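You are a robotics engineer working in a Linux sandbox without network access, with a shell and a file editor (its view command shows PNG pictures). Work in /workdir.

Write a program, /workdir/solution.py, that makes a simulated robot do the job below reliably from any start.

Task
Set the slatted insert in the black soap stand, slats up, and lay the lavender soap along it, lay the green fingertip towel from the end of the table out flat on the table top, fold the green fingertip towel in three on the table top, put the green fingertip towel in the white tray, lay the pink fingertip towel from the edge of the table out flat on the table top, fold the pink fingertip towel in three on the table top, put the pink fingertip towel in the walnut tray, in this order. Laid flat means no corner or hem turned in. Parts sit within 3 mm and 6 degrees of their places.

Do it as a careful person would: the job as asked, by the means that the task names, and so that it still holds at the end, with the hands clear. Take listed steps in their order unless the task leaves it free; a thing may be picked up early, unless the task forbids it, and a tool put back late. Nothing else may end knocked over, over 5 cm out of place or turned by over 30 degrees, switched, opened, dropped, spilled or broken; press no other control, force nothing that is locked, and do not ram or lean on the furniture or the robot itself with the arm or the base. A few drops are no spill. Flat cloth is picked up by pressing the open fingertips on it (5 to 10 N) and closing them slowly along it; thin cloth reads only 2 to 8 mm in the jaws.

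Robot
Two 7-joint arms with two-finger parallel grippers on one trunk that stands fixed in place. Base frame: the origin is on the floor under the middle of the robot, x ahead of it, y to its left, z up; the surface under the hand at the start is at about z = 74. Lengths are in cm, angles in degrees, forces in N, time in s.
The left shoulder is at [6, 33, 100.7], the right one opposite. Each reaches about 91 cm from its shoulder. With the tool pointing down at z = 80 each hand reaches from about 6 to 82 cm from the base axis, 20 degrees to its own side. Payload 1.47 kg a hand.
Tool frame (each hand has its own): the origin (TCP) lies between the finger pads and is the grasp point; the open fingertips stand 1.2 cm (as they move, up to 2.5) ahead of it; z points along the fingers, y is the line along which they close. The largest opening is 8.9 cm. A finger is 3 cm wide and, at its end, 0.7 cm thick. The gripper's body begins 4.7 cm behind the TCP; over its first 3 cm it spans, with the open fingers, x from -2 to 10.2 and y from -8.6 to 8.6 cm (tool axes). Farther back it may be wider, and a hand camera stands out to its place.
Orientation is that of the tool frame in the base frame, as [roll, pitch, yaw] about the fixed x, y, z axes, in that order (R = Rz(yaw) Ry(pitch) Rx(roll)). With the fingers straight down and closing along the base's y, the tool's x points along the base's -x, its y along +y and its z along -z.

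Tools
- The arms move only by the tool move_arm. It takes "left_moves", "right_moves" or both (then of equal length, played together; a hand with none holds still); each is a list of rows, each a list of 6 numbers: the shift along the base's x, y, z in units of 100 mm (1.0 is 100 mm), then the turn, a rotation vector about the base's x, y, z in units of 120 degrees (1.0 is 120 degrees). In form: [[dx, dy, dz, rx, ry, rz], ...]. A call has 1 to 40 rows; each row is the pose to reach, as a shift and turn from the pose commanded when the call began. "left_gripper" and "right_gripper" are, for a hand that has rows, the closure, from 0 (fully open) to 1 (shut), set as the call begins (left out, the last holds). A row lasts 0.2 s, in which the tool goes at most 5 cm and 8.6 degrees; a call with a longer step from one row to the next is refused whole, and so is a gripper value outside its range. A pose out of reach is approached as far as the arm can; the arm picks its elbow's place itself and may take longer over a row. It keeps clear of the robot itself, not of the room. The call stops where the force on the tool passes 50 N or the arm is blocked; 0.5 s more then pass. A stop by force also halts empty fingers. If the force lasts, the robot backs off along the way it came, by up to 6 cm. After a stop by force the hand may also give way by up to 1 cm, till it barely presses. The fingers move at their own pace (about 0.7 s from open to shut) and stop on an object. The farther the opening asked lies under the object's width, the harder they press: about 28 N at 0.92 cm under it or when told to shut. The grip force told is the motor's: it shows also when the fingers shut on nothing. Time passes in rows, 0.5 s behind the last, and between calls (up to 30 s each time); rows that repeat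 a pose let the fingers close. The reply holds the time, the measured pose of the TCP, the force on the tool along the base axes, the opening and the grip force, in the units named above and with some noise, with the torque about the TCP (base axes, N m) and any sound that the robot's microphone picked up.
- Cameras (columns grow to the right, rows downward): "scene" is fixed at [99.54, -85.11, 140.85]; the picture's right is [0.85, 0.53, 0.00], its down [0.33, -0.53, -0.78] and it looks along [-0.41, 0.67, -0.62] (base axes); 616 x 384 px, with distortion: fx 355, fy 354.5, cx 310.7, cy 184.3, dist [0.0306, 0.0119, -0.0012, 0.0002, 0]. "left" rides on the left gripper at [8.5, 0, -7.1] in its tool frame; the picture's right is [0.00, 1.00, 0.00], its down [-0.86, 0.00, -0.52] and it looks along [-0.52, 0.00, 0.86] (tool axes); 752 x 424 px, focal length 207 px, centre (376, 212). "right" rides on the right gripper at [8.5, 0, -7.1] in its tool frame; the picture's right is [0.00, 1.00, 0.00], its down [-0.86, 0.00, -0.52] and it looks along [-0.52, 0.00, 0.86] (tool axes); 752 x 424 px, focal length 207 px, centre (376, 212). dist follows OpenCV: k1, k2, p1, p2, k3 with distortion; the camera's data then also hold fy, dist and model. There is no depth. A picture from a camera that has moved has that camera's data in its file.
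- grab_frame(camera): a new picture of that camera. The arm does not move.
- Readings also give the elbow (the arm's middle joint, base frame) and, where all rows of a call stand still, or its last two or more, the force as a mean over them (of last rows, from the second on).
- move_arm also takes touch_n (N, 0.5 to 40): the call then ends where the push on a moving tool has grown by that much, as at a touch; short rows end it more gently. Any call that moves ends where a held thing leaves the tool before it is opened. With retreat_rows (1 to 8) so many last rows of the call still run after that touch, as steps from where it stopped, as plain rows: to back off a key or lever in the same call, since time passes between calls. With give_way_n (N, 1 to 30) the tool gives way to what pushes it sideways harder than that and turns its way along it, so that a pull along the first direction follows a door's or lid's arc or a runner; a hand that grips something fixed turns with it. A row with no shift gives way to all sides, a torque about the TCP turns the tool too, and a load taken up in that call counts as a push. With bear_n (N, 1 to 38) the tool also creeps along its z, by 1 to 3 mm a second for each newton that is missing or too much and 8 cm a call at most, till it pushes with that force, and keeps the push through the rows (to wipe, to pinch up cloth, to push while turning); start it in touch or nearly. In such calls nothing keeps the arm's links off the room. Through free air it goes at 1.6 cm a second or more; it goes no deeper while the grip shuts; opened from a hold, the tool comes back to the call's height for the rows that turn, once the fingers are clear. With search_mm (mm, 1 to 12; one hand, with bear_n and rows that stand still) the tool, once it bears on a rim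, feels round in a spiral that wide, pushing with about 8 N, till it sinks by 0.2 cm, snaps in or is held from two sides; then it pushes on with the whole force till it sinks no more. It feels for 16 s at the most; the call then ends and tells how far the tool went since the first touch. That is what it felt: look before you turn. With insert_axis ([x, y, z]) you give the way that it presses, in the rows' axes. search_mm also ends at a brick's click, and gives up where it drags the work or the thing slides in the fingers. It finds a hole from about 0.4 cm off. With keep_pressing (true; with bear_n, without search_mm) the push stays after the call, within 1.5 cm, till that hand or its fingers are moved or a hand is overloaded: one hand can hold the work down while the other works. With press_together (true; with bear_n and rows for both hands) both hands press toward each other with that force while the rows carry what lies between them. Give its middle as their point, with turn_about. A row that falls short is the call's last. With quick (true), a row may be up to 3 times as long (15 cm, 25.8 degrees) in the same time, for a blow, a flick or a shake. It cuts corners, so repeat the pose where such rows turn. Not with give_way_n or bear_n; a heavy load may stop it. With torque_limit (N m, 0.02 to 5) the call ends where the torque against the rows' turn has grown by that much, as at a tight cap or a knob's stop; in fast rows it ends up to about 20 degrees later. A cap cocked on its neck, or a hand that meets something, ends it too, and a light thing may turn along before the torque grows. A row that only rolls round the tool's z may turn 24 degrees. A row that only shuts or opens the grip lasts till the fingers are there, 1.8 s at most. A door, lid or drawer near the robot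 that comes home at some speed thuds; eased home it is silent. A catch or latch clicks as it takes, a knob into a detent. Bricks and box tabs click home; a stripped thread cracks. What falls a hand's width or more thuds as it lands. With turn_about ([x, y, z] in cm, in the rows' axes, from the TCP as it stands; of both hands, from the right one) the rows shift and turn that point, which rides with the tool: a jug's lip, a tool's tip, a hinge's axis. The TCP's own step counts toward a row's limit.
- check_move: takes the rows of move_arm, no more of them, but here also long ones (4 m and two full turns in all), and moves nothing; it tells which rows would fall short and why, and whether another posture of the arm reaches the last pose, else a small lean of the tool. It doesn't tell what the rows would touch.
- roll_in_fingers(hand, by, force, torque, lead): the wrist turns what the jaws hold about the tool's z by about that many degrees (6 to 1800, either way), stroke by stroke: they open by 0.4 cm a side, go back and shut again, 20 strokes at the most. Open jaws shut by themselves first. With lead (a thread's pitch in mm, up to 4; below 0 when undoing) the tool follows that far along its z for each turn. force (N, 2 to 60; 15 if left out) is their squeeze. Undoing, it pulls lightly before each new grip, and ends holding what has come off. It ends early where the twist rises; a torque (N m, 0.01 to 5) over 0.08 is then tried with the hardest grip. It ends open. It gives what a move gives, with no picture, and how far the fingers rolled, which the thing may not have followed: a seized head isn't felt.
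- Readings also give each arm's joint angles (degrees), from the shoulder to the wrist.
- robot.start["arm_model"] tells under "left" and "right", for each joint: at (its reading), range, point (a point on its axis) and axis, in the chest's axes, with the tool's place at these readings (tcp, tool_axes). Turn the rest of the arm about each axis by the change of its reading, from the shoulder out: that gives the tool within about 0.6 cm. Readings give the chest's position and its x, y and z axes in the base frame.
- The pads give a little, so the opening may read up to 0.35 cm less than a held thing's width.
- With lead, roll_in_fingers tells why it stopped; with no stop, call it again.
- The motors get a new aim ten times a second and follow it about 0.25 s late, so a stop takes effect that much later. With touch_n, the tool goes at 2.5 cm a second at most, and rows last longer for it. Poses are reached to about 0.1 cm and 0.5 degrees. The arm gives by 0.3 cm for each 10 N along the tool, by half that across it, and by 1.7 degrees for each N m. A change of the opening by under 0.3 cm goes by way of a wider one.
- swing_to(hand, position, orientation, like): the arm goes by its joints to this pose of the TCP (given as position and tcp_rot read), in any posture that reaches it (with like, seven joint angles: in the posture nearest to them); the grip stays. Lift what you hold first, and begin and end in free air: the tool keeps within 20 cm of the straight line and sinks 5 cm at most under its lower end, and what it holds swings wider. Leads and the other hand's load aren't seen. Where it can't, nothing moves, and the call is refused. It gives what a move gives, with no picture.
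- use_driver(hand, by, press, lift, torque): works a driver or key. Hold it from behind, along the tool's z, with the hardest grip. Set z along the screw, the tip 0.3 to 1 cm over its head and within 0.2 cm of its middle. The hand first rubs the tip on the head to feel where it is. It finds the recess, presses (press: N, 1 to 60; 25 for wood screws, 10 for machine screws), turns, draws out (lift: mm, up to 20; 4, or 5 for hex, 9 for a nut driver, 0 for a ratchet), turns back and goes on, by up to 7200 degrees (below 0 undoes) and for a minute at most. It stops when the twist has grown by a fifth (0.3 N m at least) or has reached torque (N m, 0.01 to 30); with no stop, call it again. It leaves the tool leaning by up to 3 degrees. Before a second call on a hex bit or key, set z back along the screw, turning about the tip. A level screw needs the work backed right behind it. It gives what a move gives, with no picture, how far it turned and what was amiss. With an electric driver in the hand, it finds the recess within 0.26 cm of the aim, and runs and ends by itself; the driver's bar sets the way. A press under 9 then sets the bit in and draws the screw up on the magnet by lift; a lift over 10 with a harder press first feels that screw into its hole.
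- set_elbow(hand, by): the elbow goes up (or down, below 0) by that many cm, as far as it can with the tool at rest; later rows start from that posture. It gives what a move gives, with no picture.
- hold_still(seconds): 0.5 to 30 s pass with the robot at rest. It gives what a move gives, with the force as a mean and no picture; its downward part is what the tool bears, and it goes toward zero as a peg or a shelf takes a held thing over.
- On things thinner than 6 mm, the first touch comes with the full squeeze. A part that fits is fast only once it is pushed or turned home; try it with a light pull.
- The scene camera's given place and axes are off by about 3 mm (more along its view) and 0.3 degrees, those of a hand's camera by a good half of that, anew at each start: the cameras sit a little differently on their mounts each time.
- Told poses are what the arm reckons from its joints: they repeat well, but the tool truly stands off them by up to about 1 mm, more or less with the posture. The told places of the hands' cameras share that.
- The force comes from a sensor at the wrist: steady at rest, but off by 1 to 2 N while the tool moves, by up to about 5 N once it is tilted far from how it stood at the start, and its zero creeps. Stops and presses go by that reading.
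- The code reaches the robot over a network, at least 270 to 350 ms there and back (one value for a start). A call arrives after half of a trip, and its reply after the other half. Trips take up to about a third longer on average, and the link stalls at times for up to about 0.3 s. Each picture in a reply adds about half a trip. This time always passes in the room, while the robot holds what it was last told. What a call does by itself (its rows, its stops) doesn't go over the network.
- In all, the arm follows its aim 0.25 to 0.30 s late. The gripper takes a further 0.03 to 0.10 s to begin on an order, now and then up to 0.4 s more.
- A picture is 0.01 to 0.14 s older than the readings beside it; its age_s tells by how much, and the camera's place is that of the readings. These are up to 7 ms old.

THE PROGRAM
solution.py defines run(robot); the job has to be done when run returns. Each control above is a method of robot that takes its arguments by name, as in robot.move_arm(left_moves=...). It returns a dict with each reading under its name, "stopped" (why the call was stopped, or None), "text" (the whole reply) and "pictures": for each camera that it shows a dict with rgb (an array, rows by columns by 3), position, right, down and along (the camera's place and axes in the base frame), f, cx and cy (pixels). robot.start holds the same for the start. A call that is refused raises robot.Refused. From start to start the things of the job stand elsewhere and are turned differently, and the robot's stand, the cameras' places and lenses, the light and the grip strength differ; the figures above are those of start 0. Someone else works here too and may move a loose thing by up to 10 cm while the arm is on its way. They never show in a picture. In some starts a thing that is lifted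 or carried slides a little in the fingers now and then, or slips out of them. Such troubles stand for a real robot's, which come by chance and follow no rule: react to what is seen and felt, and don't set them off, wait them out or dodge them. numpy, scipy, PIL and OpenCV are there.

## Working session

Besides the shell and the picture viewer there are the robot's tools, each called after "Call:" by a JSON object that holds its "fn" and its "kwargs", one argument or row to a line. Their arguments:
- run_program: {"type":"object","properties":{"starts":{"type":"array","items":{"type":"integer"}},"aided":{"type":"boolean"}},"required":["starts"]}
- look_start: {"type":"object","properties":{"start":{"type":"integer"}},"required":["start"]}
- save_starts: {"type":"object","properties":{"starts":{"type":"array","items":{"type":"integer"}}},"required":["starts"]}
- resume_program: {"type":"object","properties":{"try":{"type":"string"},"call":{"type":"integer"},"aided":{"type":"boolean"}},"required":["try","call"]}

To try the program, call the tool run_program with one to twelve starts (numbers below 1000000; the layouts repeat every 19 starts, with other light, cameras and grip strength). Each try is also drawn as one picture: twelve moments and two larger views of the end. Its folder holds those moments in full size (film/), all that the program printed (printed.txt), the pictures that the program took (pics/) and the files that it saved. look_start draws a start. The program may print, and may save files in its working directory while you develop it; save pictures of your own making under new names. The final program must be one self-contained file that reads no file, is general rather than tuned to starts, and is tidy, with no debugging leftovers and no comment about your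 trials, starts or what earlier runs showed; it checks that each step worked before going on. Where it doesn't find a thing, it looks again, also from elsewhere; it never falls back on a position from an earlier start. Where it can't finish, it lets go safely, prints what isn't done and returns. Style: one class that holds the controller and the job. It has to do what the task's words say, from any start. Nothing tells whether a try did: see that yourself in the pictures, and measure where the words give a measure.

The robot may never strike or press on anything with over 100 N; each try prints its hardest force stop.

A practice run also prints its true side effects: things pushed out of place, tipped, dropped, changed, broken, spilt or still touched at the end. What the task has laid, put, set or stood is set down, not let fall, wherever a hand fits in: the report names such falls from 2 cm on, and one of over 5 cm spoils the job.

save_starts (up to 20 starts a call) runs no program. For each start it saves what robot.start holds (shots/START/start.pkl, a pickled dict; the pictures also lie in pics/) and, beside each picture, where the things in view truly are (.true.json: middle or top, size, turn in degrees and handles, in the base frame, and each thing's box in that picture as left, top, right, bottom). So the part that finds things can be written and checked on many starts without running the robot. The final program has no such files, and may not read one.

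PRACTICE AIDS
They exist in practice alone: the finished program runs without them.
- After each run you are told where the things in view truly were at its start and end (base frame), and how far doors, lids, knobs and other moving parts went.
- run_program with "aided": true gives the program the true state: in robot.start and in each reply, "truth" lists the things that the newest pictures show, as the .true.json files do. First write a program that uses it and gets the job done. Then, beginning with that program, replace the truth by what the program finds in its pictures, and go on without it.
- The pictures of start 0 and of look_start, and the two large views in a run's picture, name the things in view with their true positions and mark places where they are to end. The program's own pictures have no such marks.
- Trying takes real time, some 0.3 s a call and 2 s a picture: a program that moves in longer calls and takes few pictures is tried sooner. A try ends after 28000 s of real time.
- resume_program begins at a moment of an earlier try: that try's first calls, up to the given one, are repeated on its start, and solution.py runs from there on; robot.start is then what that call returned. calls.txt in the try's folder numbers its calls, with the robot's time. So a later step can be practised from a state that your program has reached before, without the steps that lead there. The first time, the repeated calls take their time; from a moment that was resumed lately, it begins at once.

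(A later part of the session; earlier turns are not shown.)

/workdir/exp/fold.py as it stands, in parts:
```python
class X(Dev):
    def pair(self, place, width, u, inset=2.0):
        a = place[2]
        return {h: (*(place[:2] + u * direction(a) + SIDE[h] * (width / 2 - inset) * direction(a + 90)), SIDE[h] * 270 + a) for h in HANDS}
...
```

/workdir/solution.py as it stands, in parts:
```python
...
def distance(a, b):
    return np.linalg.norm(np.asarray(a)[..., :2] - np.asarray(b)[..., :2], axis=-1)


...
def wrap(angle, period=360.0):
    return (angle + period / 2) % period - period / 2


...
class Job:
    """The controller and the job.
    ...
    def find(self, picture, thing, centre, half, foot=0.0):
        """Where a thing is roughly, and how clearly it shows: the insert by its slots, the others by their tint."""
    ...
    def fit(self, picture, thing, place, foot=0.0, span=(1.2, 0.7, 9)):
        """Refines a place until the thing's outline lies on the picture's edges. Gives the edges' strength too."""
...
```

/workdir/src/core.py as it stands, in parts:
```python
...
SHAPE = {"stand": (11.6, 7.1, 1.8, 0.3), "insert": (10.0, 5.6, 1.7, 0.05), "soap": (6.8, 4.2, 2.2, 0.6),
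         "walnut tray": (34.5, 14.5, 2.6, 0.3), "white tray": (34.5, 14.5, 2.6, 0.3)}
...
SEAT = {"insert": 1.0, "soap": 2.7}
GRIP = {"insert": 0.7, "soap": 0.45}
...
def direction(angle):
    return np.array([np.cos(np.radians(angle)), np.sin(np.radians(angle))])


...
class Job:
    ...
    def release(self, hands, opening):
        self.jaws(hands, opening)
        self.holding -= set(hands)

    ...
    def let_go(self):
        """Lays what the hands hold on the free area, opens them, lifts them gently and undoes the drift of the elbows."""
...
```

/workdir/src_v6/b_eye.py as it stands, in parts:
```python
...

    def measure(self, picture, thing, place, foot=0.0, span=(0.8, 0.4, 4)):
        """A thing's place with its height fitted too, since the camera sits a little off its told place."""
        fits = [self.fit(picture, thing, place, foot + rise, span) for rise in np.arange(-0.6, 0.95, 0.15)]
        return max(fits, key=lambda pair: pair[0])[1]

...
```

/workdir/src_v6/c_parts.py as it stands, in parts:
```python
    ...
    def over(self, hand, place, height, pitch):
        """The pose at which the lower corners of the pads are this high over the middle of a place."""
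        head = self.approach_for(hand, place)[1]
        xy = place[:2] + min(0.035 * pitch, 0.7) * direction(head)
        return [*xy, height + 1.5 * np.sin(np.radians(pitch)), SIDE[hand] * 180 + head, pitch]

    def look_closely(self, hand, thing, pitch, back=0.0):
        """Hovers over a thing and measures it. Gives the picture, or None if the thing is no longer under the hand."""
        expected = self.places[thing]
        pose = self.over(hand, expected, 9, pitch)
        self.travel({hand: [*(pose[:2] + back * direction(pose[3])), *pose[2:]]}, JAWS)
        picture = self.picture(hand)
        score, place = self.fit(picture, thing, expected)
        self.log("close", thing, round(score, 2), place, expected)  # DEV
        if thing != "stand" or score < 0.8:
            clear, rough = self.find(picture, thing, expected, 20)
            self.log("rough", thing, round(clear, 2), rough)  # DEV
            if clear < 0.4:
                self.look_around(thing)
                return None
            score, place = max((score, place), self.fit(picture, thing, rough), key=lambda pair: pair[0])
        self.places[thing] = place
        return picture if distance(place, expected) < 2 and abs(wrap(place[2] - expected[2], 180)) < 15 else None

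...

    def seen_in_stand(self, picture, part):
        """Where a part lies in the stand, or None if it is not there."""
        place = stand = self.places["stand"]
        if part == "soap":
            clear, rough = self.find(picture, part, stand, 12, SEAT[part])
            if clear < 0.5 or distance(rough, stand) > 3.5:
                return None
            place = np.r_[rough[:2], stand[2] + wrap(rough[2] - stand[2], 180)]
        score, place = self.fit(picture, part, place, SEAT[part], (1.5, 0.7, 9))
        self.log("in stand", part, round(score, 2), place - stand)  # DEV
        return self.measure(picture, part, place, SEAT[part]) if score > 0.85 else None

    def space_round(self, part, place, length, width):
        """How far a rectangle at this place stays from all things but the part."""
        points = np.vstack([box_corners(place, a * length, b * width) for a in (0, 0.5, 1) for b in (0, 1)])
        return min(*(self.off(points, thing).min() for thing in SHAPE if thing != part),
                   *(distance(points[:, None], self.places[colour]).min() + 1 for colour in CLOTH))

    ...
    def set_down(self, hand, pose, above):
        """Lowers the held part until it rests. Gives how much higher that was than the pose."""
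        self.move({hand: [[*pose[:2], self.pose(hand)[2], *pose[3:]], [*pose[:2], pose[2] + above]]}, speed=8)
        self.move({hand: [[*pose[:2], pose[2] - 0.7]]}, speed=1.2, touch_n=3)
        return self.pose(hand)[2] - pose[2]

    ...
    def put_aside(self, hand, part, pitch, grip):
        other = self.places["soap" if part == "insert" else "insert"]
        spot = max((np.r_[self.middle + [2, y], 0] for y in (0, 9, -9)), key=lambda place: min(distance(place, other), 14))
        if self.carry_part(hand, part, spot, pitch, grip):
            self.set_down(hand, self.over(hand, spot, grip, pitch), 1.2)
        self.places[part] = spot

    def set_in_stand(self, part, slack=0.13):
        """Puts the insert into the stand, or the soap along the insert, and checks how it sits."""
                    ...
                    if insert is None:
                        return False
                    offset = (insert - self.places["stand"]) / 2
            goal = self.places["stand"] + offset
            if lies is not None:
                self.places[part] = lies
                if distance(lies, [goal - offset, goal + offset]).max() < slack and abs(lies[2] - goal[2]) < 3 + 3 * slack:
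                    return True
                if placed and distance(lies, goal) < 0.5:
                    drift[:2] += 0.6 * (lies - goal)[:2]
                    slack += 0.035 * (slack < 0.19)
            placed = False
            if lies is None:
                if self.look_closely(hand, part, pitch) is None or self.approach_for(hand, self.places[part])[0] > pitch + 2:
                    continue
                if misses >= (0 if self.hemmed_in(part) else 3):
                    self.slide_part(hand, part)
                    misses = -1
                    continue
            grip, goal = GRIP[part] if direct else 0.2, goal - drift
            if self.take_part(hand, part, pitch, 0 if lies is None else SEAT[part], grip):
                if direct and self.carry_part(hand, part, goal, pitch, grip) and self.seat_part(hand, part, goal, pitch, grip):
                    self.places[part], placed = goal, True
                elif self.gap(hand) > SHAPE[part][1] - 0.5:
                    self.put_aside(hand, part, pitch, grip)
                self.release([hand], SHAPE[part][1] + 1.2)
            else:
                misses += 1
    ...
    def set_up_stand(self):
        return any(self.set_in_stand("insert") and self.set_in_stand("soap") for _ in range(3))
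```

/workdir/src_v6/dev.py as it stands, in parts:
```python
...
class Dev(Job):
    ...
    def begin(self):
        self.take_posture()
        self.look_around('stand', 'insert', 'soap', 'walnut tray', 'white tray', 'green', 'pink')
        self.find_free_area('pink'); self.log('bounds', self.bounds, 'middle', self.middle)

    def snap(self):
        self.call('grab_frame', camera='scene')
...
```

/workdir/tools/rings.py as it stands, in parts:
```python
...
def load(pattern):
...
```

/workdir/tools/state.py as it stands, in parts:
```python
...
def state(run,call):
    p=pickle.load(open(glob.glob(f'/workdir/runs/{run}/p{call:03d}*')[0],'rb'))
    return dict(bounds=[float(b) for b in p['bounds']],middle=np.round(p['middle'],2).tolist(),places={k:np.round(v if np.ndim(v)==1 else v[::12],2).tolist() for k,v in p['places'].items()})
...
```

View /workdir/runs/050_start317/film.png

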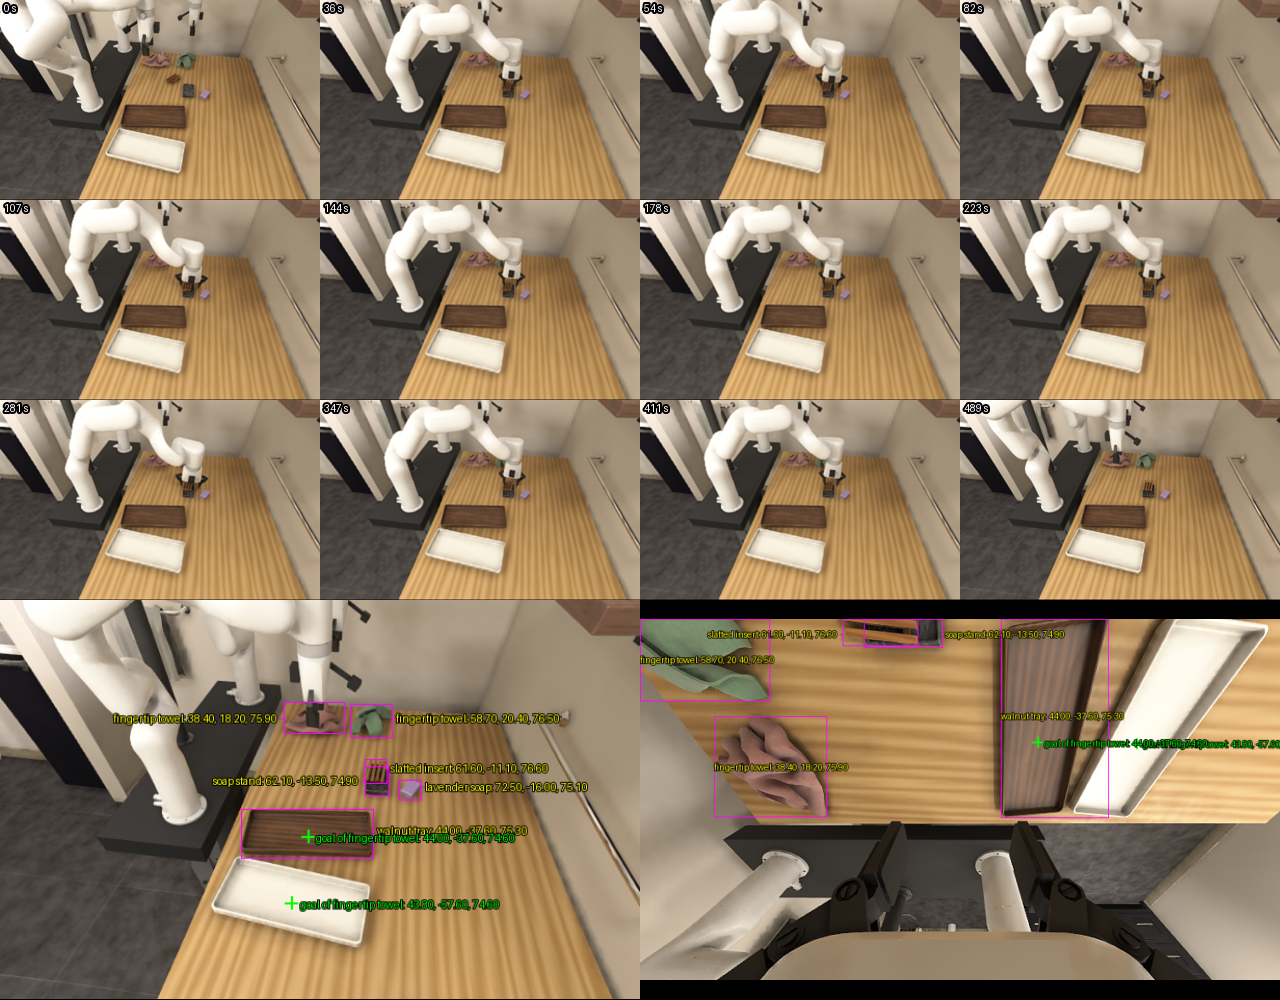

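```bash
cd /workdir; ls runs/050_start317 runs/050_start317/pics | head -60; head -70 runs/050_start317/calls.txt; cat tools/v10.py; cat tools/t_stand2.py; cat exp/e19.py; cat src/dev.py
```

```text
runs/050_start317:
calls.txt
film
film.png
pics
printed.txt
solution.py

runs/050_start317/pics:
000_left.json
000_left.png
000_right.json
000_right.png
000_scene.json
000_scene.png
005_left.json
005_left.png
006_right.json
006_right.png
009_right.json
009_right.png
011_right.json
011_right.png
022_right.json
022_right.png
029_right.json
029_right.png
035_right.json
035_right.png
042_right.json
042_right.png
048_right.json
048_right.png
055_right.json
055_right.png
062_right.json
062_right.png
068_right.json
068_right.png
074_right.json
074_right.png
080_right.json
080_right.png
086_right.json
086_right.png
092_right.json
092_right.png
098_right.json
098_right.png
104_right.json
104_right.png
110_right.json
110_right.png
116_right.json
116_right.png
122_right.json
122_right.png
128_right.json
128_right.png
134_right.json
1 4.3 s swing_to
2 8.6 s swing_to
3 10.7 s move_arm
4 11.0 s grab_frame
5 11.6 s grab_frame
6 22.6 s move_arm
7 22.9 s grab_frame
8 26.1 s move_arm
9 26.4 s grab_frame
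10 28.6 s move_arm
11 30.6 s move_arm
12 32.5 s move_arm
13 35.7 s move_arm
14 38.3 s move_arm
15 40.3 s move_arm
16 42.8 s move_arm
17 43.1 s grab_frame
18 48.1 s move_arm
19 49.9 s move_arm
20 52.0 s move_arm
21 53.7 s move_arm
22 54.1 s grab_frame
23 58.7 s move_arm
24 60.6 s move_arm
25 62.7 s move_arm
26 64.7 s move_arm
27 65.0 s grab_frame
28 69.9 s move_arm
29 71.8 s move_arm
30 73.9 s move_arm
31 75.8 s move_arm
32 76.2 s grab_frame
33 80.7 s move_arm
34 82.4 s move_arm
35 84.5 s move_arm
36 86.3 s move_arm
37 86.7 s grab_frame
38 90.8 s move_arm
39 92.7 s move_arm
40 94.0 s move_arm
41 95.9 s move_arm
42 96.3 s grab_frame
43 101.1 s move_arm
44 102.9 s move_arm
45 105.0 s move_arm
46 106.9 s move_arm
47 107.2 s grab_frame
48 112.2 s move_arm
49 114.1 s move_arm
50 116.2 s move_arm
51 118.1 s move_arm
52 118.4 s grab_frame
53 123.8 s move_arm
54 125.7 s move_arm
55 127.0 s move_arm
56 128.9 s move_arm
57 129.3 s grab_frame
58 134.0 s move_arm
59 135.7 s move_arm
60 137.8 s move_arm
61 139.6 s move_arm
62 140.0 s grab_frame
63 144.4 s move_arm
64 146.2 s move_arm
65 147.6 s move_arm
66 149.3 s move_arm
67 149.7 s grab_frame
68 155.1 s move_arm
69 157.0 s move_arm
70 159.1 s move_arm
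# all survey pictures of an unaided run between two picture numbers
import sys,glob,json,cv2,numpy as np
def top(f,c,half,h,n):
    j=json.load(open(f)); im=cv2.imread(f[:-4]+'png')
    X,Y=np.meshgrid(c[0]+np.linspace(half,-half,n),c[1]+np.linspace(half,-half,n),indexing='ij')
    r=np.dstack([X,Y,0*X+74+h])-j['position']; d=r@j['along']
    return cv2.remap(im,np.float32(j['cx']-.5+j['f']*(r@j['right'])/d),np.float32(j['cy']-.5+j['f']*(r@j['down'])/d),cv2.INTER_CUBIC)
T=[]; size,cols=int(sys.argv[4]),int(sys.argv[5])
for f in sorted(glob.glob(sys.argv[1]+'/pics/*_[lr]*.json')):
    k=int(f.split('/')[-1].split('_')[0]); p=np.array(json.load(open(f))['position'])
    if int(sys.argv[2])<=k<=int(sys.argv[3]) and 110<p[2]<116:
        t=top(f,p[:2]-[4.6,0],24,0.4,size); cv2.putText(t,str(k),(2,11),0,0.42,(0,255,255),1); T.append(t)
T+=[0*T[0]]*(-len(T)%cols)
cv2.imwrite('/workdir/view/a.png',np.vstack([np.hstack(T[i:i+cols]) for i in range(0,len(T),cols)]))
# last measurement of insert and soap in each unaided run, relative to the stand
import sys,glob,json,cv2,numpy as np,importlib.util
from multiprocessing import Pool
spec=importlib.util.spec_from_file_location('s','/workdir/final_v3.py'); S=importlib.util.module_from_spec(spec); spec.loader.exec_module(S)
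np.set_printoptions(precision=2,suppress=True,legacy='1.25',linewidth=200)
class R: start={}
def pic(f):
    j={k:np.array(v) if isinstance(v,list) else v for k,v in json.load(open(f)).items()}
    j['rgb']=cv2.imread(f[:-4]+'png')[...,::-1].copy(); j['gap']=8.88; return j
def one(d):
    J=S.Job(R); J.bounds=(20,-100,60)
    fs=sorted(glob.glob(d+'/pics/*_[lr]*.json')); last=pic(fs[-1]); st=np.r_[last['position'][:2],90]
    st=max((J.fit(last,'stand',st+[dx,dy,0]) for dx in (-.7,.7) for dy in (-1.2,0,1.2)),key=lambda p:p[0])[1]
    out=[]
    for f in fs:
        j=json.load(open(f))
        if S.distance(j['position'],st)<3 and 91<j['position'][2]<96:
            p=pic(f); sc,s=J.fit(p,'stand',st); J.places['stand']=s
            so=J.seen_in_stand(p,'soap'); i=None if so is not None else J.seen_in_stand(p,'insert')
            out.append(f.split('/')[-1][:5]+(' -' if i is None and so is None else (' I' if so is None else ' S')+str(((i if so is None else so)-s)[:2])))
    return d[-3:]+' '+str(st)+' '+' '.join(out)
if __name__=='__main__':
    with Pool(4) as P:
        for r in P.map(one,sorted(glob.glob(sys.argv[1]))): print(r)

def run(robot):
    J = Dev(robot); J.begin(); ok = J.set_up_stand(); J.let_go()
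    log = open('log.txt').read()
    print(ok, 'slides', log.count('] slide'), 'seatings', log.count('] rest'), 'plans', log.count('] plan'))

import time, pickle, sys
np.set_printoptions(precision=2, suppress=True, linewidth=200, legacy='1.25')
SIG = {SIGS}
ARM = {'at': [36.45, -24.29, -15.56, 121.73, -6.4, 81.83, -156.89], 'point': [[6.0, 33.0, 0.0], [6.0, 33.0, 0.0], [-3.7, 40.16, 26.71], [0.85, 38.55, 28.79], [33.37, 25.61, 31.54], [33.37, 25.61, 31.54], [40.36, 22.62, 21.83]], 'axis': [[0.0, 0.0, -1.0], [0.5941, 0.8044, 0.0], [0.3309, -0.2444, -0.9115], [0.3757, 0.9202, -0.1103], [-0.9103, 0.3887, 0.1423], [0.3927, 0.9197, 0.0], [0.0001, 0.0, 1.0]]}
class Dev(Job):
    def __init__(self, robot):
        self.t0 = time.time(); self.f = open('log.txt', 'w'); self.n = 0; self.truth = robot.start.get('truth'); self.seen = {}
        super().__init__(robot)
        self.note_truth(robot.start)
    def note_truth(self, r):
        if r.get('truth'):
            self.truth = r['truth']
            for t in r['truth']: self.seen[t['name']] = t
    def log(self, *a):
        print(f"[{time.time()-self.t0:4.0f} {self.state['time']:5.1f} #{self.n}]", *a, file=self.f, flush=True)
    def call(self, name, **args):
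        if name == 'swing_to': self.log('preswing', args['hand'], np.round(self.pose(args['hand'])[:3]), np.round(self.state[args['hand'] + '_joint angles']), np.round(self.state[args['hand'] + '_elbow']))
        try: r = super().call(name, **args)
        except self.robot.Refused as e: self.log('REFUSED', name, str(e)[:200]); raise
        self.n += 1; self.note_truth(r)
        who = []; fr = sys._getframe(1)
        while fr and len(who) < 3:
            if fr.f_code.co_name not in ('call', 'move', 'jaws', 'picture', 'release', '<genexpr>', '<listcomp>', '<dictcomp>'): who.append(fr.f_code.co_name)
            fr = fr.f_back
        if name == 'move_arm':
            s = ' '.join(f"{h[0].upper()}{np.round(self.pose(h)[:3],1).tolist()} F{r[h+'_contact_force']} g{self.gap(h)}" for h in HANDS if h + '_moves' in args)
            extra = ' | '.join(l for l in r['text'].split('\n') if not l.startswith(('time', 'left_', 'right_', 'chest', 'left joints', 'right joints')))
            extra = extra.replace('the force on the tool changed by as much as was asked', 'TOUCH').split('; the commanded pose')[0]
            import re
            tally = re.findall(r'(?:hardest press of base|stops so far)[^|]*\|? ?', extra)
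            for t in tally: extra = extra.replace(t, '')
            tally = ' '.join(t.strip(' |') for t in tally)
            if tally != getattr(self, 'tally', ''): extra = 'NEW ' + tally + ' ' + extra
            self.tally = tally
            self.log('mv', '<'.join(who[:2]), len(args.get('left_moves') or args.get('right_moves')), s, extra[:260], *(['ELBOW', round(self.heel() - self.bounds[2], 1), r['left_joint angles'][:4]] if self.bounds and self.heel() > self.bounds[2] + 10.8 else []))
        elif name == 'grab_frame':
            p = dict(r['pictures'][args['camera']]); p['truth'] = r.get('truth'); p['who'] = who; p['state'] = {k: v for k, v in self.state.items() if k not in ('pictures', 'text', 'truth')}
            p['gap'] = self.state.get(args['camera'] + '_finger_gap'); p['middle'] = self.middle; p['bounds'] = self.bounds; p['places'] = dict(self.places); p["tag"] = getattr(self, "tag", ""); p["colour"] = getattr(self, "colour", "green")
            rgb = p.pop('rgb'); p['png'] = cv2.imencode('.png', rgb)[1]
            pickle.dump(p, open(f'p{self.n:03d}_{args["camera"]}.pkl', 'wb'))
            self.log('pic', args['camera'], '<'.join(who), [(t['own_corners'], t['lies_open']) for t in (r.get('truth') or []) if 'towel' in t['name'] and self.middle is not None and distance(t['centre'], self.middle) < 22])
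        else: self.log(name, args.get('hand'), r.get('stopped'), 'NEW' if 'leant' in r['text'] else '')
        return r
    def heel(self):
        m = ARM; R = np.eye(3); t = np.zeros(3); q = self.state['left_joint angles']
        for i in range(4):
            Ri = turn(unit(m['axis'][i]), q[i] - m['at'][i]); p = np.array(m['point'][i]); t = R @ (p - Ri @ p) + t; R = R @ Ri
        p, a = R @ m['point'][4] + t, R @ unit(m['axis'][4]); e = np.array(self.state['left_elbow']) - [0, 0, 100.71]
        return (p + a * ((e - p) @ a))[1]
    def layout(self):
        p = np.array(self.robot.start['left_position'] + self.robot.start['right_position'])
        return min(SIG, key=lambda k: np.linalg.norm(p - SIG[k]))
    def begin(self):
        self.take_posture()
        self.look_around('stand', 'insert', 'soap', 'walnut tray', 'white tray', 'green', 'pink')
        self.find_free_area('pink'); self.log('bounds', self.bounds, 'middle', self.middle)

    def snap(self):
        self.call('grab_frame', camera='scene')
    def rejoin(self, data):
        self.bounds, self.middle = data['bounds'], np.array(data['middle'])
        self.places = {k: np.array(v) for k, v in data['places'].items()}
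        for h in HANDS:
            yaw = heading(-self.frame(h)[1][:, 0]); self.stance[h] = np.array([SIDE[h] * 200 + wrap(yaw - SIDE[h] * 200), 13 * (h == 'right'), 0])
```

```bash
cd /workdir; python3 - <<'EOF'
import cv2,numpy as np,glob
T=[]
for n in ['009','011','022','029','035','042']:
    im=cv2.imread(f'runs/050_start317/pics/{n}_right.png')[0:330,176:576]; cv2.putText(im,n,(4,16),0,0.6,(0,255,255),2); T.append(im)
cv2.imwrite('view/a.png',np.vstack([np.hstack(T[:3]),np.hstack(T[3:])]))
EOF
cat tools/build.py; cat runs/050_start317/pics/022_right.json; grep -n "grab_frame" runs/050_start317/calls.txt | head -10
```

```text
import sys,pickle,glob
sig={s:(lambda d:d['left_position']+d['right_position'])(pickle.load(open(f'/workdir/shots/{s}/start.pkl','rb'))) for s in range(19)}
core=''.join(open(f).read() for f in sorted(glob.glob('/workdir/src/[a-f]_*.py')))
open('/workdir/src/core.py','w').write(core)
if sys.argv[1]=='final':
    text=''.join(l for l in core.splitlines(True) if '# DEV' not in l)
else:
    text=core.split('\ndef run(robot)')[0]+open('/workdir/src/dev.py').read().replace('{SIGS}',repr(sig))+open(sys.argv[1]).read()
open('/workdir/solution.py','w').write(text)
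compile(text,'solution.py','exec')
{"position": [62.31, -13.44, 94.71], "right": [1.0, 0.0062, -0.0018], "down": [0.0065, -0.9488, 0.3158], "along": [0.0002, -0.3158, -0.9488], "f": 206.8, "cx": 376.0, "cy": 212.0, "age_s": 0.048}4:4 11.0 s grab_frame
5:5 11.6 s grab_frame
7:7 22.9 s grab_frame
9:9 26.4 s grab_frame
17:17 43.1 s grab_frame
22:22 54.1 s grab_frame
27:27 65.0 s grab_frame
32:32 76.2 s grab_frame
37:37 86.7 s grab_frame
42:42 96.3 s grab_frame
```

View /workdir/view/a.png

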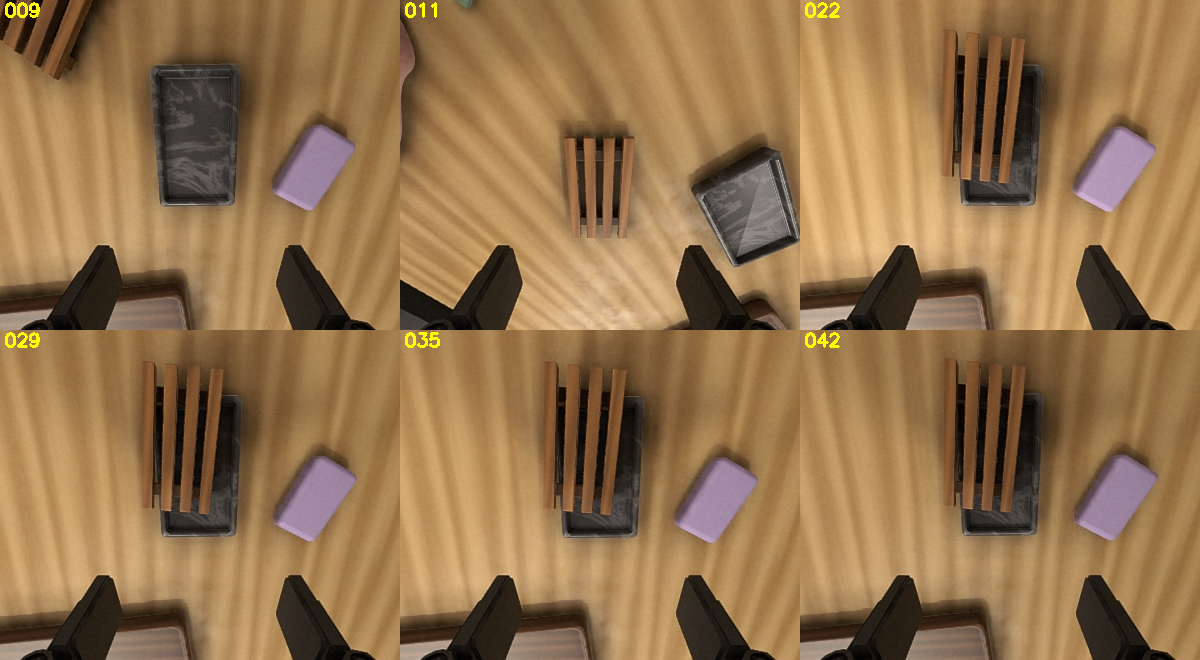

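```bash
cd /workdir; cat > tools/t_askew.py <<'EOF'
import sys,glob,json,cv2,numpy as np,importlib.util
from multiprocessing import Pool
spec=importlib.util.spec_from_file_location('s','/workdir/solution.py'); S=importlib.util.module_from_spec(spec); spec.loader.exec_module(S)
np.set_printoptions(precision=2,suppress=True,legacy='1.25',linewidth=200)
class R: start={}
def pic(f):
    j={k:np.array(v) if isinstance(v,list) else v for k,v in json.load(open(f)).items()}
    j['rgb']=cv2.imread(f[:-4]+'png')[...,::-1].copy(); j['gap']=8.88; return j
def one(d):
    J=S.Job(R); J.bounds=(20,-100,60)
    fs=sorted(glob.glob(d+'/pics/*_[lr]*.json')); last=pic(fs[-1]); st=np.r_[last['position'][:2],90]
    st=max((J.fit(last,'stand',st+[dx,dy,0]) for dx in (-.7,.7) for dy in (-1.2,0,1.2)),key=lambda p:p[0])[1]
    out=[]
    for f in fs[:14]:
        j=json.load(open(f))
        if S.distance(j['position'],st)<3 and 93.5<j['position'][2]<96:
            p=pic(f); sc,s=J.fit(p,'stand',st); J.places['stand']=s
            cl,ro=J.find(p,'insert',s,12,1.0); ro[2]=s[2]+S.wrap(ro[2]-s[2],180)
            a=J.fit(p,'insert',s,1.0,(1.5,0.7,9))
            b=[J.fit(p,'insert',ro,ft,(1.5,0.7,9)) for ft in (1.0,1.8)]
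            out.append(f"{d[-3:]} {f.split('/')[-1][:5]} stand {sc:.2f} {s-st} find {cl:.2f} {ro-s} | fit0 {a[0]:.2f} {a[1]-s} | "+' '.join(f'{x[0]:.2f} {x[1]-s}' for x in b))
    return '\n'.join(out[:4])
if __name__=='__main__':
    with Pool(4) as P:
        for r in P.map(one,sorted(glob.glob(sys.argv[1]))): print(r)
EOF
python3 tools/t_askew.py 'runs/050_*'
```

```text
305 009_r stand 1.06 [ 0.04 -0.01  0.18] find 1.07 [-7.5  -7.5   4.82] | fit0 0.48 [-0.62  0.48  0.36] | 0.79 [-7.17 -9.13  5.85] 0.77 [-8.16 -8.44  3.78]
305 027_r stand 1.06 [ 0.04 -0.01  0.18] find 0.44 [ -9.     4.75 -60.18] | fit0 0.48 [-0.67  0.51 -0.18] | 0.64 [-10.69   3.55 -60.36] 0.60 [-10.63   3.43 -58.29]
305 032_r stand 1.04 [ 0.04 -0.02  0.18] find 0.44 [ -9.     4.75 -60.18] | fit0 0.48 [-0.63  0.52  0.49] | 0.63 [-10.7    3.55 -60.18] 0.59 [-10.62   3.41 -58.79]
305 044_r stand 1.01 [ 0.05 -0.02  0.  ] find 0.11 [ 4.   -9.25 -5.  ] | fit0 0.48 [-0.62  0.49  0.18] | 0.38 [ 3.24 -7.26 -0.05] 0.38 [ 5.1  -7.29  0.53]
316 009_l stand 1.14 [ 0.3   0.14 -0.36] find 0.24 [ -9.5    8.75 -84.95] | fit0 0.46 [-0.62  0.5   0.49] | 0.70 [-10.01   8.25 -83.88] 0.72 [ -9.56   9.38 -83.38]
316 026_l stand 1.11 [ 0.3   0.14 -0.36] find 2.29 [ 0.   -0.25  0.05] | fit0 1.35 [ 0.06 -0.03  0.  ] | 1.35 [ 0.05 -0.04  0.05] 1.26 [0.04 0.14 0.05]
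316 029_r stand 1.06 [-0.02 -0.    0.  ] find 2.17 [ 0.   -0.25 -0.31] | fit0 1.41 [0.07 0.03 0.  ] | 1.41 [ 0.07  0.02 -0.13] 1.30 [ 0.06 -0.15  0.  ]
316 046_r stand 1.09 [0. 0. 0.] find 0.30 [-1.5  -0.25 -0.31] | fit0 0.70 [0.39 0.04 3.33] | 0.71 [-0.55 -0.01  0.05] 0.67 [-0.71  0.01  9.85]
317 009_r stand 1.13 [-0.51 -0.    5.76] find 0.36 [ -8.5   11.75 -25.41] | fit0 0.49 [-0.63  0.5   0.18] | 0.41 [ -8.66   9.53 -34.68] 0.36 [ -9.46  10.01 -34.77]
317 022_r stand 0.94 [-0.55 -0.    5.17] find 1.51 [ 0.25  2.5  -4.82] | fit0 0.99 [ 0.09  1.64 -5.36] | 0.99 [ 0.08  1.63 -5.31] 1.09 [ 0.16  1.84 -5.13]
317 029_r stand 0.90 [-0.57 -0.05  4.99] find 1.50 [ 0.25  2.5  -4.64] | fit0 0.97 [ 0.09  1.63 -4.99] | 0.97 [ 0.09  1.64 -5.13] 1.07 [ 0.17  1.87 -4.95]
317 035_r stand 0.93 [-0.53  0.01  5.17] find 1.48 [ 0.25  2.25 -4.82] | fit0 0.97 [ 0.11  1.65 -5.17] | 0.97 [ 0.11  1.65 -5.18] 1.07 [ 0.16  1.87 -5.18]
318 009_l stand 1.24 [-0.01  0.    0.  ] find 0.11 [ 4.75  9.75 -5.  ] | fit0 0.50 [-0.6  -0.14  0.67] | 0.45 [ 4.67 10.42 -5.18] 0.46 [ 4.47 10.23 -4.01]
318 025_l stand 1.24 [-0.01  0.02  0.  ] find 1.93 [ 0.   -0.25  0.  ] | fit0 1.39 [ 0.08 -0.03  0.18] | 1.39 [ 0.08 -0.02  0.18] 1.28 [0.06 0.16 0.18]
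318 029_r stand 1.17 [ 0.06 -0.11  0.18] find 1.91 [ 0.   -0.25 -0.18] | fit0 1.34 [0.07 0.06 0.  ] | 1.34 [0.07 0.05 0.  ] 1.32 [ 0.06 -0.12  0.18]
318 046_r stand 1.14 [ 0.05 -0.09  0.18] find 0.30 [ -0.75  -0.25 -10.18] | fit0 0.64 [0.47 0.2  4.68] | 0.65 [-0.5   0.01 -0.01] 0.66 [-0.28  0.07 -4.33]
319 009_l stand 1.14 [ 0.32 -0.27  0.18] find 0.11 [ 2.25  4.   84.82] | fit0 0.47 [-0.61  0.18  0.67] | 0.39 [ 1.72  4.   86.03] 0.38 [ 1.83  3.93 87.34]
319 025_l stand 1.16 [ 0.32 -0.28  0.18] find 2.17 [ 0.   -0.25 -0.18] | fit0 1.39 [ 0.07 -0.04  0.31] | 1.39 [ 0.07 -0.05  0.31] 1.31 [0.04 0.17 0.49]
319 029_r stand 1.06 [ 0.   -0.01  0.  ] find 1.99 [0. 0. 0.] | fit0 1.29 [0.07 0.07 0.36] | 1.29 [0.07 0.07 0.36] 1.34 [ 0.08 -0.09  0.31]
319 046_r stand 1.02 [-0.02  0.03  0.18] find 0.26 [ -0.75  -0.5  -10.18] | fit0 0.61 [0.41 0.05 3.83] | 0.61 [-0.32 -0.01 -4.51] 0.64 [-0.28  0.08 -4.83]
320 009_r stand 1.16 [-0.02  0.    0.  ] find 0.47 [ -7.25  11.75 -20.  ] | fit0 0.48 [-0.63  0.46  0.  ] | 0.27 [ -7.6    9.8  -21.39] 0.25 [ -7.14   9.75 -17.53]
320 025_r stand 1.19 [ 0.   -0.02  0.  ] find 2.13 [ 0.   -0.25  0.  ] | fit0 1.41 [ 0.03  0.02 -0.36] | 1.41 [ 0.03  0.01 -0.36] 1.36 [ 0.03 -0.17 -0.18]
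320 028_r stand 1.16 [ 0.   -0.01  0.  ] find 2.14 [ 0.   -0.25  0.  ] | fit0 1.40 [ 0.03  0.   -0.31] | 1.40 [ 0.03 -0.01 -0.31] 1.35 [ 0.03 -0.18 -0.36]
320 040_r stand 1.11 [-0.02 -0.03  0.  ] find 2.17 [ 0.   -0.25  0.  ] | fit0 1.39 [ 0.04  0.01 -0.31] | 1.39 [ 0.04  0.01 -0.31] 1.34 [ 0.03 -0.18 -0.18]
321 009_r stand 1.16 [-0.02 -0.18 -0.18] find 1.79 [ -2.5  -10.25 -84.82] | fit0 0.48 [-0.59  0.44  0.49] | 1.15 [ -1.97 -10.39 -83.56] 1.04 [ -2.3  -10.01 -83.96]
321 023_r stand 1.21 [ 0.   -0.17 -0.18] find 0.97 [-11.    -5.25  85.18] | fit0 0.49 [-0.6   0.47  0.54] | 0.97 [-11.15  -5.29  87.39] 0.95 [-10.51  -5.06  86.94]
321 040_r stand 1.21 [ 0.   -0.16 -0.18] find 2.00 [ 0.   -0.25  0.18] | fit0 1.47 [0.04 0.04 0.  ] | 1.47 [0.03 0.04 0.  ] 1.34 [ 0.03 -0.16  0.  ]
321 056_l stand 1.20 [0.01 0.02 0.  ] find 1.92 [ 0.   -0.25  0.  ] | fit0 1.30 [ 0.03 -0.06 -0.18] | 1.30 [ 0.03 -0.06 -0.18] 1.21 [0.03 0.11 0.  ]
322 009_r stand 1.19 [-0.01 -0.    0.  ] find 0.14 [ 3.75 -9.5  -5.18] | fit0 0.50 [-0.62  0.49  0.  ] | 0.42 [ 3.85 -7.45  2.29] 0.44 [ 4.8  -7.48  4.  ]
322 018_r stand 1.18 [-0.02  0.01  0.  ] find 0.15 [ 3.75 -9.5  -5.18] | fit0 0.50 [-0.61  0.49  0.18] | 0.43 [ 4.73 -7.65  7.24] 0.44 [ 4.79 -7.67  2.06]
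322 023_r stand 1.19 [-0.01 -0.01  0.  ] find 0.15 [ 3.75 -9.5  -5.18] | fit0 0.51 [-0.61  0.45  0.36] | 0.43 [ 4.78 -7.6   7.24] 0.45 [ 4.8  -7.63  2.47]
322 035_r stand 1.22 [-0.    0.01  0.  ] find 0.30 [ -7.75  10.5  -10.18] | fit0 0.51 [-0.63  0.49  0.36] | 0.29 [-8.27  8.49 -8.29] 0.27 [ -7.87   8.47 -11.85]
323 026_r stand 1.08 [0.02 0.06 0.18] find 0.10 [ -0.75   2.5  -80.  ] | fit0 0.46 [-0.64  0.48 -0.05] | 0.38 [  0.07   2.76 -89.5 ] 0.35 [  0.48   2.54 -90.84]
323 043_r stand 1.11 [0.01 0.02 0.  ] find 2.00 [ 0.   -0.25  0.18] | fit0 1.27 [-0.03  0.03 -0.36] | 1.27 [-0.03  0.02 -0.31] 1.28 [-0.03 -0.18 -0.18]
323 046_r stand 1.11 [0.   0.03 0.  ] find 1.99 [ 0.   -0.25  0.18] | fit0 1.27 [-0.04  0.02 -0.36] | 1.27 [-0.04  0.01 -0.31] 1.29 [-0.04 -0.19 -0.13]
323 063_r stand 1.16 [0. 0. 0.] find 0.23 [ 0.   -0.5   0.18] | fit0 0.63 [0.37 0.03 4.5 ] | 0.63 [0.38 0.02 4.5 ] 0.65 [0.41 0.01 5.36]
324 009_r stand 1.18 [ 0.01 -0.02  0.  ] find 1.12 [-7.25 -8.5   4.64] | fit0 0.50 [-0.61  0.52 -0.18] | 0.85 [-7.36 -9.59  5.72] 0.81 [-6.91 -8.46  8.46]
324 026_r stand 1.23 [ 0.   -0.01  0.  ] find 1.99 [ 0.   -0.25 -0.36] | fit0 1.47 [ 0.07  0.04 -0.18] | 1.47 [ 0.07  0.04 -0.18] 1.38 [ 0.06 -0.14 -0.18]
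324 042_r stand 1.25 [ 0.01 -0.01  0.  ] find 1.95 [ 0.   -0.25 -0.36] | fit0 1.47 [ 0.07  0.03 -0.18] | 1.47 [ 0.07  0.04 -0.18] 1.38 [ 0.06 -0.15 -0.18]
324 055_r stand 1.23 [ 0.01 -0.03  0.  ] find 2.01 [ 0.   -0.25 -0.36] | fit0 1.47 [ 0.06  0.03 -0.36] | 1.47 [ 0.06  0.03 -0.36] 1.38 [ 0.05 -0.15 -0.18]
325 009_l stand 1.14 [-0.05 -0.01  0.18] find 0.14 [ 4.75  8.75 -5.  ] | fit0 0.50 [-0.59 -0.38  0.49] | 0.38 [ 5.17  7.27 -7.79] 0.38 [  5.26   9.8  -14.18]
325 026_l stand 1.13 [-0.06  0.    0.  ] find 2.11 [ 0.   -0.5   0.18] | fit0 1.36 [ 0.05 -0.17  0.18] | 1.36 [ 0.05 -0.18  0.18] 1.25 [ 0.03 -0.22  0.18]
325 040_l stand 1.17 [0.   0.01 0.  ] find 1.95 [-0.25 -0.25  0.18] | fit0 1.38 [-0.14  0.07 -0.36] | 1.38 [-0.14  0.07 -0.31] 1.26 [-0.14  0.17 -0.13]
325 043_r stand 1.06 [-0.04 -0.17  0.  ] find 1.83 [0.   0.25 0.18] | fit0 1.38 [-0.12  0.13 -0.49] | 1.38 [-0.12  0.13 -0.49] 1.31 [-0.11  0.2  -0.31]
326 022_r stand 1.12 [-0.04 -0.01 -0.18] find 0.12 [ 1.75 -1.25 84.82] | fit0 0.49 [-0.65  0.5   0.31] | 0.44 [ 1.74 -2.1  82.75] 0.45 [ 1.8  -2.11 88.96]
326 039_r stand 1.16 [-0.04  0.01 -0.18] find 1.95 [ 0.   -0.25 -0.18] | fit0 1.39 [0.01 0.02 0.36] | 1.39 [0.01 0.02 0.31] 1.33 [ 0.   -0.14  0.49]
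326 042_r stand 1.15 [-0.03 -0.    0.  ] find 1.97 [ 0.   -0.25 -0.36] | fit0 1.40 [0.02 0.03 0.18] | 1.40 [0.02 0.02 0.13] 1.32 [ 0.   -0.14  0.31]
326 059_r stand 1.18 [-0.03 -0.   -0.18] find 0.29 [-1.5  -6.   -5.18] | fit0 0.68 [0.36 0.02 4.5 ] | 0.51 [-0.6  -4.   -1.76] 0.48 [-0.76 -3.99 -5.05]
```

```bash
cd /workdir; cat > tools/t_askew2.py <<'EOF'
exec(open('/workdir/tools/t_askew.py').read().split('def one')[0])
import time
J=S.Job(R); J.bounds=(20,-100,60)
st=np.array([62.1,-13.5,90])
for f in sorted(glob.glob('runs/050_start317/pics/*_right.json'))[3::4]:
    p=pic(f); sc,s=J.fit(p,'stand',st); J.places['stand']=s
    cl,ro=J.find(p,'insert',s,12,1.0); ro[2]=s[2]+S.wrap(ro[2]-s[2],180)
    print(f[-14:],p['position'],round(sc,2),s,round(cl,2),ro)
    t=time.time()
    for sh in (-1.57,0,1.57):
        print('   ',sh,[ (round(x[0],2),x[1]) for x in (J.fit(p,'insert',ro+np.r_[sh*S.direction(ro[2]+90),0],ft,(1.5,0.7,9)) for ft in (1.0,1.8))])
    print(time.time()-t)
EOF
python3 tools/t_askew2.py
```

```text
011_right.json [56.52  4.09 92.65] 1.16 [ 62.32 -13.52  90.36] 0.09 [68.07 -9.02 85.  ]
    -1.57 [(0.43, array([ 68.71, -11.16,  85.72])), (0.42, array([ 68.97, -11.2 ,  72.58]))]
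    0 [(0.47, array([ 66.99, -11.02,  89.95])), (0.46, array([ 67.23, -11.  ,  73.97]))]
    1.57 [(0.47, array([ 66.98, -11.01,  89.81])), (0.49, array([ 66.53, -10.97,  90.  ]))]
1.1150391101837158
042_right.json [ 62.21 -13.53  94.65] 0.91 [ 62.1  -13.42  89.82] 1.5 [ 62.35 -11.42  85.  ]
    -1.57 [(0.85, array([ 63.85, -11.89,  84.82])), (0.88, array([ 63.87, -11.65,  84.82]))]
    0 [(0.97, array([ 62.24, -11.7 ,  84.64])), (1.07, array([ 62.3 , -11.51,  84.82]))]
    1.57 [(1.02, array([ 60.65, -11.52,  84.64])), (1.17, array([ 60.74, -11.37,  84.64]))]
1.0875489711761475
068_right.json [ 62.2  -13.51  94.57] 0.93 [ 62.14 -13.38  89.42] 1.58 [ 60.64 -11.88  85.  ]
    -1.57 [(0.97, array([ 62.33, -11.7 ,  84.51])), (1.07, array([ 62.4 , -11.44,  84.69]))]
    0 [(1.02, array([ 60.74, -11.5 ,  84.69])), (1.17, array([ 60.84, -11.31,  84.51]))]
    1.57 [(0.88, array([ 59.16, -11.28,  84.69])), (0.94, array([ 59.27, -11.14,  84.51]))]
1.1130597591400146
092_right.json [ 62.31 -13.44  94.54] 0.89 [ 62.22 -13.42  88.42] 1.68 [ 60.97 -11.92  85.  ]
    -1.57 [(0.98, array([ 62.65, -11.6 ,  84.51])), (1.08, array([ 62.69, -11.4 ,  84.51]))]
    0 [(1.02, array([ 61.05, -11.39,  84.51])), (1.18, array([ 61.13, -11.21,  84.51]))]
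    1.57 [(0.87, array([ 59.46, -11.24,  84.51])), (0.95, array([ 59.57, -11.04,  84.51]))]
1.0521152019500732
116_right.json [ 62.31 -13.73  94.65] 0.88 [ 62.33 -13.35  86.89] 1.67 [ 61.08 -11.6   85.  ]
    -1.57 [(0.99, array([ 62.74, -11.53,  84.33])), (1.09, array([ 62.78, -11.33,  84.51]))]
    0 [(1.04, array([ 61.14, -11.33,  84.51])), (1.18, array([ 61.22, -11.15,  84.51]))]
    1.57 [(0.89, array([ 59.55, -11.16,  84.51])), (0.95, array([ 59.65, -11.01,  84.51]))]
1.1073112487792969
140_right.json [ 62.38 -13.73  94.58] 0.93 [ 62.3  -13.42  87.26] 1.66 [ 61.05 -12.17  85.  ]
    -1.57 [(1.01, array([ 62.73, -11.51,  84.33])), (1.12, array([ 62.78, -11.35,  84.69]))]
    0 [(1.06, array([ 61.14, -11.35,  84.51])), (1.22, array([ 61.23, -11.16,  84.51]))]
    1.57 [(0.91, array([ 59.54, -11.19,  84.51])), (0.97, array([ 59.65, -11.01,  84.51]))]
1.0878195762634277
162_right.json [ 62.3  -13.69  94.62] 0.87 [ 62.36 -13.38  87.08] 1.66 [ 61.11 -11.88  85.  ]
    -1.57 [(0.98, array([ 62.78, -11.49,  84.64])), (1.09, array([ 62.83, -11.3 ,  84.82]))]
    0 [(1.03, array([ 61.19, -11.28,  84.82])), (1.18, array([ 61.26, -11.14,  84.64]))]
    1.57 [(0.88, array([ 59.59, -11.14,  84.64])), (0.94, array([ 59.69, -11.01,  84.64]))]
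1.073378086090088
185_right.json [ 62.39 -13.67  94.58] 0.9 [ 62.37 -13.38  86.72] 1.68 [ 61.12 -11.88  85.  ]
    -1.57 [(1.01, array([ 62.81, -11.37,  84.82])), (1.1, array([ 62.86, -11.23,  84.82]))]
    0 [(1.04, array([ 61.22, -11.23,  84.82])), (1.2, array([ 61.29, -11.07,  84.82]))]
    1.57 [(0.89, array([ 59.61, -11.08,  84.82])), (0.95, array([ 59.72, -10.93,  84.69]))]
1.0785460472106934
207_right.json [ 62.45 -13.76  94.66] 0.87 [ 62.51 -13.4   85.68] 1.68 [ 61.26 -12.15  85.  ]
    -1.57 [(1.01, array([ 62.96, -11.38,  85.  ])), (1.11, array([ 62.99, -11.23,  85.  ]))]
    0 [(1.04, array([ 61.35, -11.22,  85.  ])), (1.21, array([ 61.43, -11.08,  85.  ]))]
    1.57 [(0.9, array([ 59.75, -11.09,  85.  ])), (0.96, array([ 59.86, -10.94,  84.82]))]
1.080988883972168
229_right.json [ 62.52 -13.68  94.56] 0.88 [ 62.54 -13.43  85.01] 1.58 [ 61.29 -12.43  85.  ]
    -1.57 [(1.01, array([ 63.03, -11.38,  84.82])), (1.1, array([ 63.06, -11.19,  84.82]))]
    0 [(1.04, array([ 61.43, -11.19,  84.82])), (1.21, array([ 61.51, -11.04,  85.  ]))]
    1.57 [(0.9, array([ 59.82, -11.04,  85.  ])), (0.96, array([ 59.93, -10.89,  84.82]))]
1.014216661453247
251_right.json [ 62.75 -13.68  94.61] 0.84 [ 62.57 -13.47  85.19] 1.46 [ 61.32 -12.47  85.  ]
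    -1.57 [(1.0, array([ 63.09, -11.34,  85.  ])), (1.09, array([ 63.14, -11.16,  85.  ]))]
    0 [(1.04, array([ 61.5 , -11.17,  85.18])), (1.21, array([ 61.58, -10.99,  85.  ]))]
    1.57 [(0.89, array([ 59.89, -11.02,  85.18])), (0.96, array([ 60.01, -10.85,  85.  ]))]
1.077883005142212
```

```bash
cd /workdir && python3 - <<'EOF'
p='src/b_eye.py'
s=open(p).read()
s=s.replace('''    def measure(self, picture, thing, place, foot=0.0, span=(0.8, 0.4, 4)):
''','''    def fit_afresh(self, picture, thing, rough, foot=0.0):
        """Fits a thing from a rough place; the insert also from one slat to either side, since its slats look alike."""
        aside = np.r_[1.57 * direction(rough[2] + 90), 0]
        fits = [self.fit(picture, thing, rough + slats * aside, foot) for slats in ((-1, 0, 1) if thing == "insert" else (0,))]
        return max(fits, key=lambda pair: pair[0])

    def measure(self, picture, thing, place, foot=0.0, span=(0.8, 0.4, 4)):
''')
open(p,'w').write(s)
p='src/c_parts.py'
s=open(p).read()
s=s.replace("self.fit(picture, thing, rough), key=lambda pair: pair[0])","self.fit_afresh(picture, thing, rough), key=lambda pair: pair[0])")
old=s[s.index('    def seen_in_stand'):s.index('    def space_round')]
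new='''    def seen_in_stand(self, picture, part):
        """Where a part lies in the stand or on its rim, or None if it is not there."""
        stand = self.places["stand"]
        clear, rough = self.find(picture, part, stand, 12, SEAT[part])
        self.log("near stand", part, round(clear, 2), rough - stand)  # DEV
        if clear < 0.5 or self.off(rough[:2], "stand") > 2:
            return None
        score, place = self.fit_afresh(picture, part, np.r_[rough[:2], stand[2] + wrap(rough[2] - stand[2], 180)], SEAT[part])
        self.log("in stand", part, round(score, 2), place - stand)  # DEV
        return self.measure(picture, part, place, SEAT[part]) if score > 0.85 and self.off(place[:2], "stand") < 0 else None

'''
s=s.replace(old,new)
s=s.replace('''                if placed and distance(lies, goal) < 0.5:
''','''                direct = distance(lies, goal) < 1 and abs(lies[2] - goal[2]) < 12    # askew, it hides the stand's rim
                if placed and distance(lies, goal) < 0.5:
''')
s=s.replace('''grip, goal = GRIP[part] if direct else 0.2, goal - drift''','''grip, goal = 0.2 if lies is None and not direct else GRIP[part], goal - drift''')
s=s.replace('''self.set_down(hand, self.over(hand, spot, grip, pitch), 1.2)''','''self.set_down(hand, self.over(hand, spot, grip, pitch), 1.6)''')
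open(p,'w').write(s)
EOF
cat > exp/e20.py <<'EOF'

def run(robot):
    J = Dev(robot); J.begin()
    seed = int(abs(robot.start['pictures']['scene']['position'][0] * 1000 + robot.start['pictures']['scene']['position'][1] * 77777)) % 100000
    rng = np.random.default_rng(seed)
    part = PART
    if part == 'soap': assert J.set_in_stand('insert')
    real = J.carry_part; state = {'done': False}
    def carry(hand, p, place, pitch, grip):
        if state['done'] or p != part or distance(place, J.places['stand']) > 1: return real(hand, p, place, pitch, grip)
        state['done'] = True
        a = rng.uniform(0, 360); u = direction(a) * [3.6, 5.8] * rng.uniform(0.3, 1.5)
        off = np.r_[u, rng.normal(0, 18)]
        real(hand, p, place + off, pitch, grip)
        J.release([hand], SHAPE[p][1] + 1.2); J.snap()
        t = [t for t in J.truth if p in t['name'] and 'stand' not in t['name']]
        print('dropped', p, off, t and (np.array(t[0]['centre']) - np.r_[J.places['stand'][:2], 74]))
        return False
    J.carry_part = carry
    try: ok = J.set_up_stand()
    except LookupError as e: ok = str(e)
    J.let_go()
    log = open('log.txt').read()
    print(ok, 'slides', log.count('] slide'), 'seatings', log.count('] rest'), 'plans', log.count('] plan'))
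PART = 'insert'
EOF
python3 tools/build.py exp/e20.py; sed -n '/def set_in_stand/,/def set_up_stand/p' src/c_parts.py
```

```text
    def set_in_stand(self, part, slack=0.13):
        """Puts the insert into the stand, or the soap along the insert, and checks how it sits."""
        offset, drift, placed, misses = np.zeros(3), np.zeros(3), False, 0
        for _ in range(14):
            if not placed:
                hand, pitch, direct = self.plan_for(part)
            self.log("plan", part, hand, pitch, direct)  # DEV
            if np.isinf(pitch):
                self.slide_part(hand, part)
                continue
            lies = None
            if direct:
                picture = self.inspect_stand(hand)
                lies = self.seen_in_stand(picture, part)
                if part == "soap" and lies is None:
                    insert = self.seen_in_stand(picture, "insert")
                    if insert is None:
                        return False
                    offset = (insert - self.places["stand"]) / 2
            goal = self.places["stand"] + offset
            if lies is not None:
                self.places[part] = lies
                if distance(lies, [goal - offset, goal + offset]).max() < slack and abs(lies[2] - goal[2]) < 3 + 3 * slack:
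                    return True
                direct = distance(lies, goal) < 1 and abs(lies[2] - goal[2]) < 12    # askew, it hides the stand's rim
                if placed and distance(lies, goal) < 0.5:
                    drift[:2] += 0.6 * (lies - goal)[:2]
                    slack += 0.035 * (slack < 0.19)
            placed = False
            if lies is None:
                if self.look_closely(hand, part, pitch) is None or self.approach_for(hand, self.places[part])[0] > pitch + 2:
                    continue
                if misses >= (0 if self.hemmed_in(part) else 3):
                    self.slide_part(hand, part)
                    misses = -1
                    continue
            grip, goal = 0.2 if lies is None and not direct else GRIP[part], goal - drift
            if self.take_part(hand, part, pitch, 0 if lies is None else SEAT[part], grip):
                if direct and self.carry_part(hand, part, goal, pitch, grip) and self.seat_part(hand, part, goal, pitch, grip):
                    self.places[part], placed = goal, True
                elif self.gap(hand) > SHAPE[part][1] - 0.5:
                    self.put_aside(hand, part, pitch, grip)
                self.release([hand], SHAPE[part][1] + 1.2)
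            else:
                misses += 1
            self.move({hand: [[*self.pose(hand)[:2], 9]]})
        return False

    def set_up_stand(self):
```

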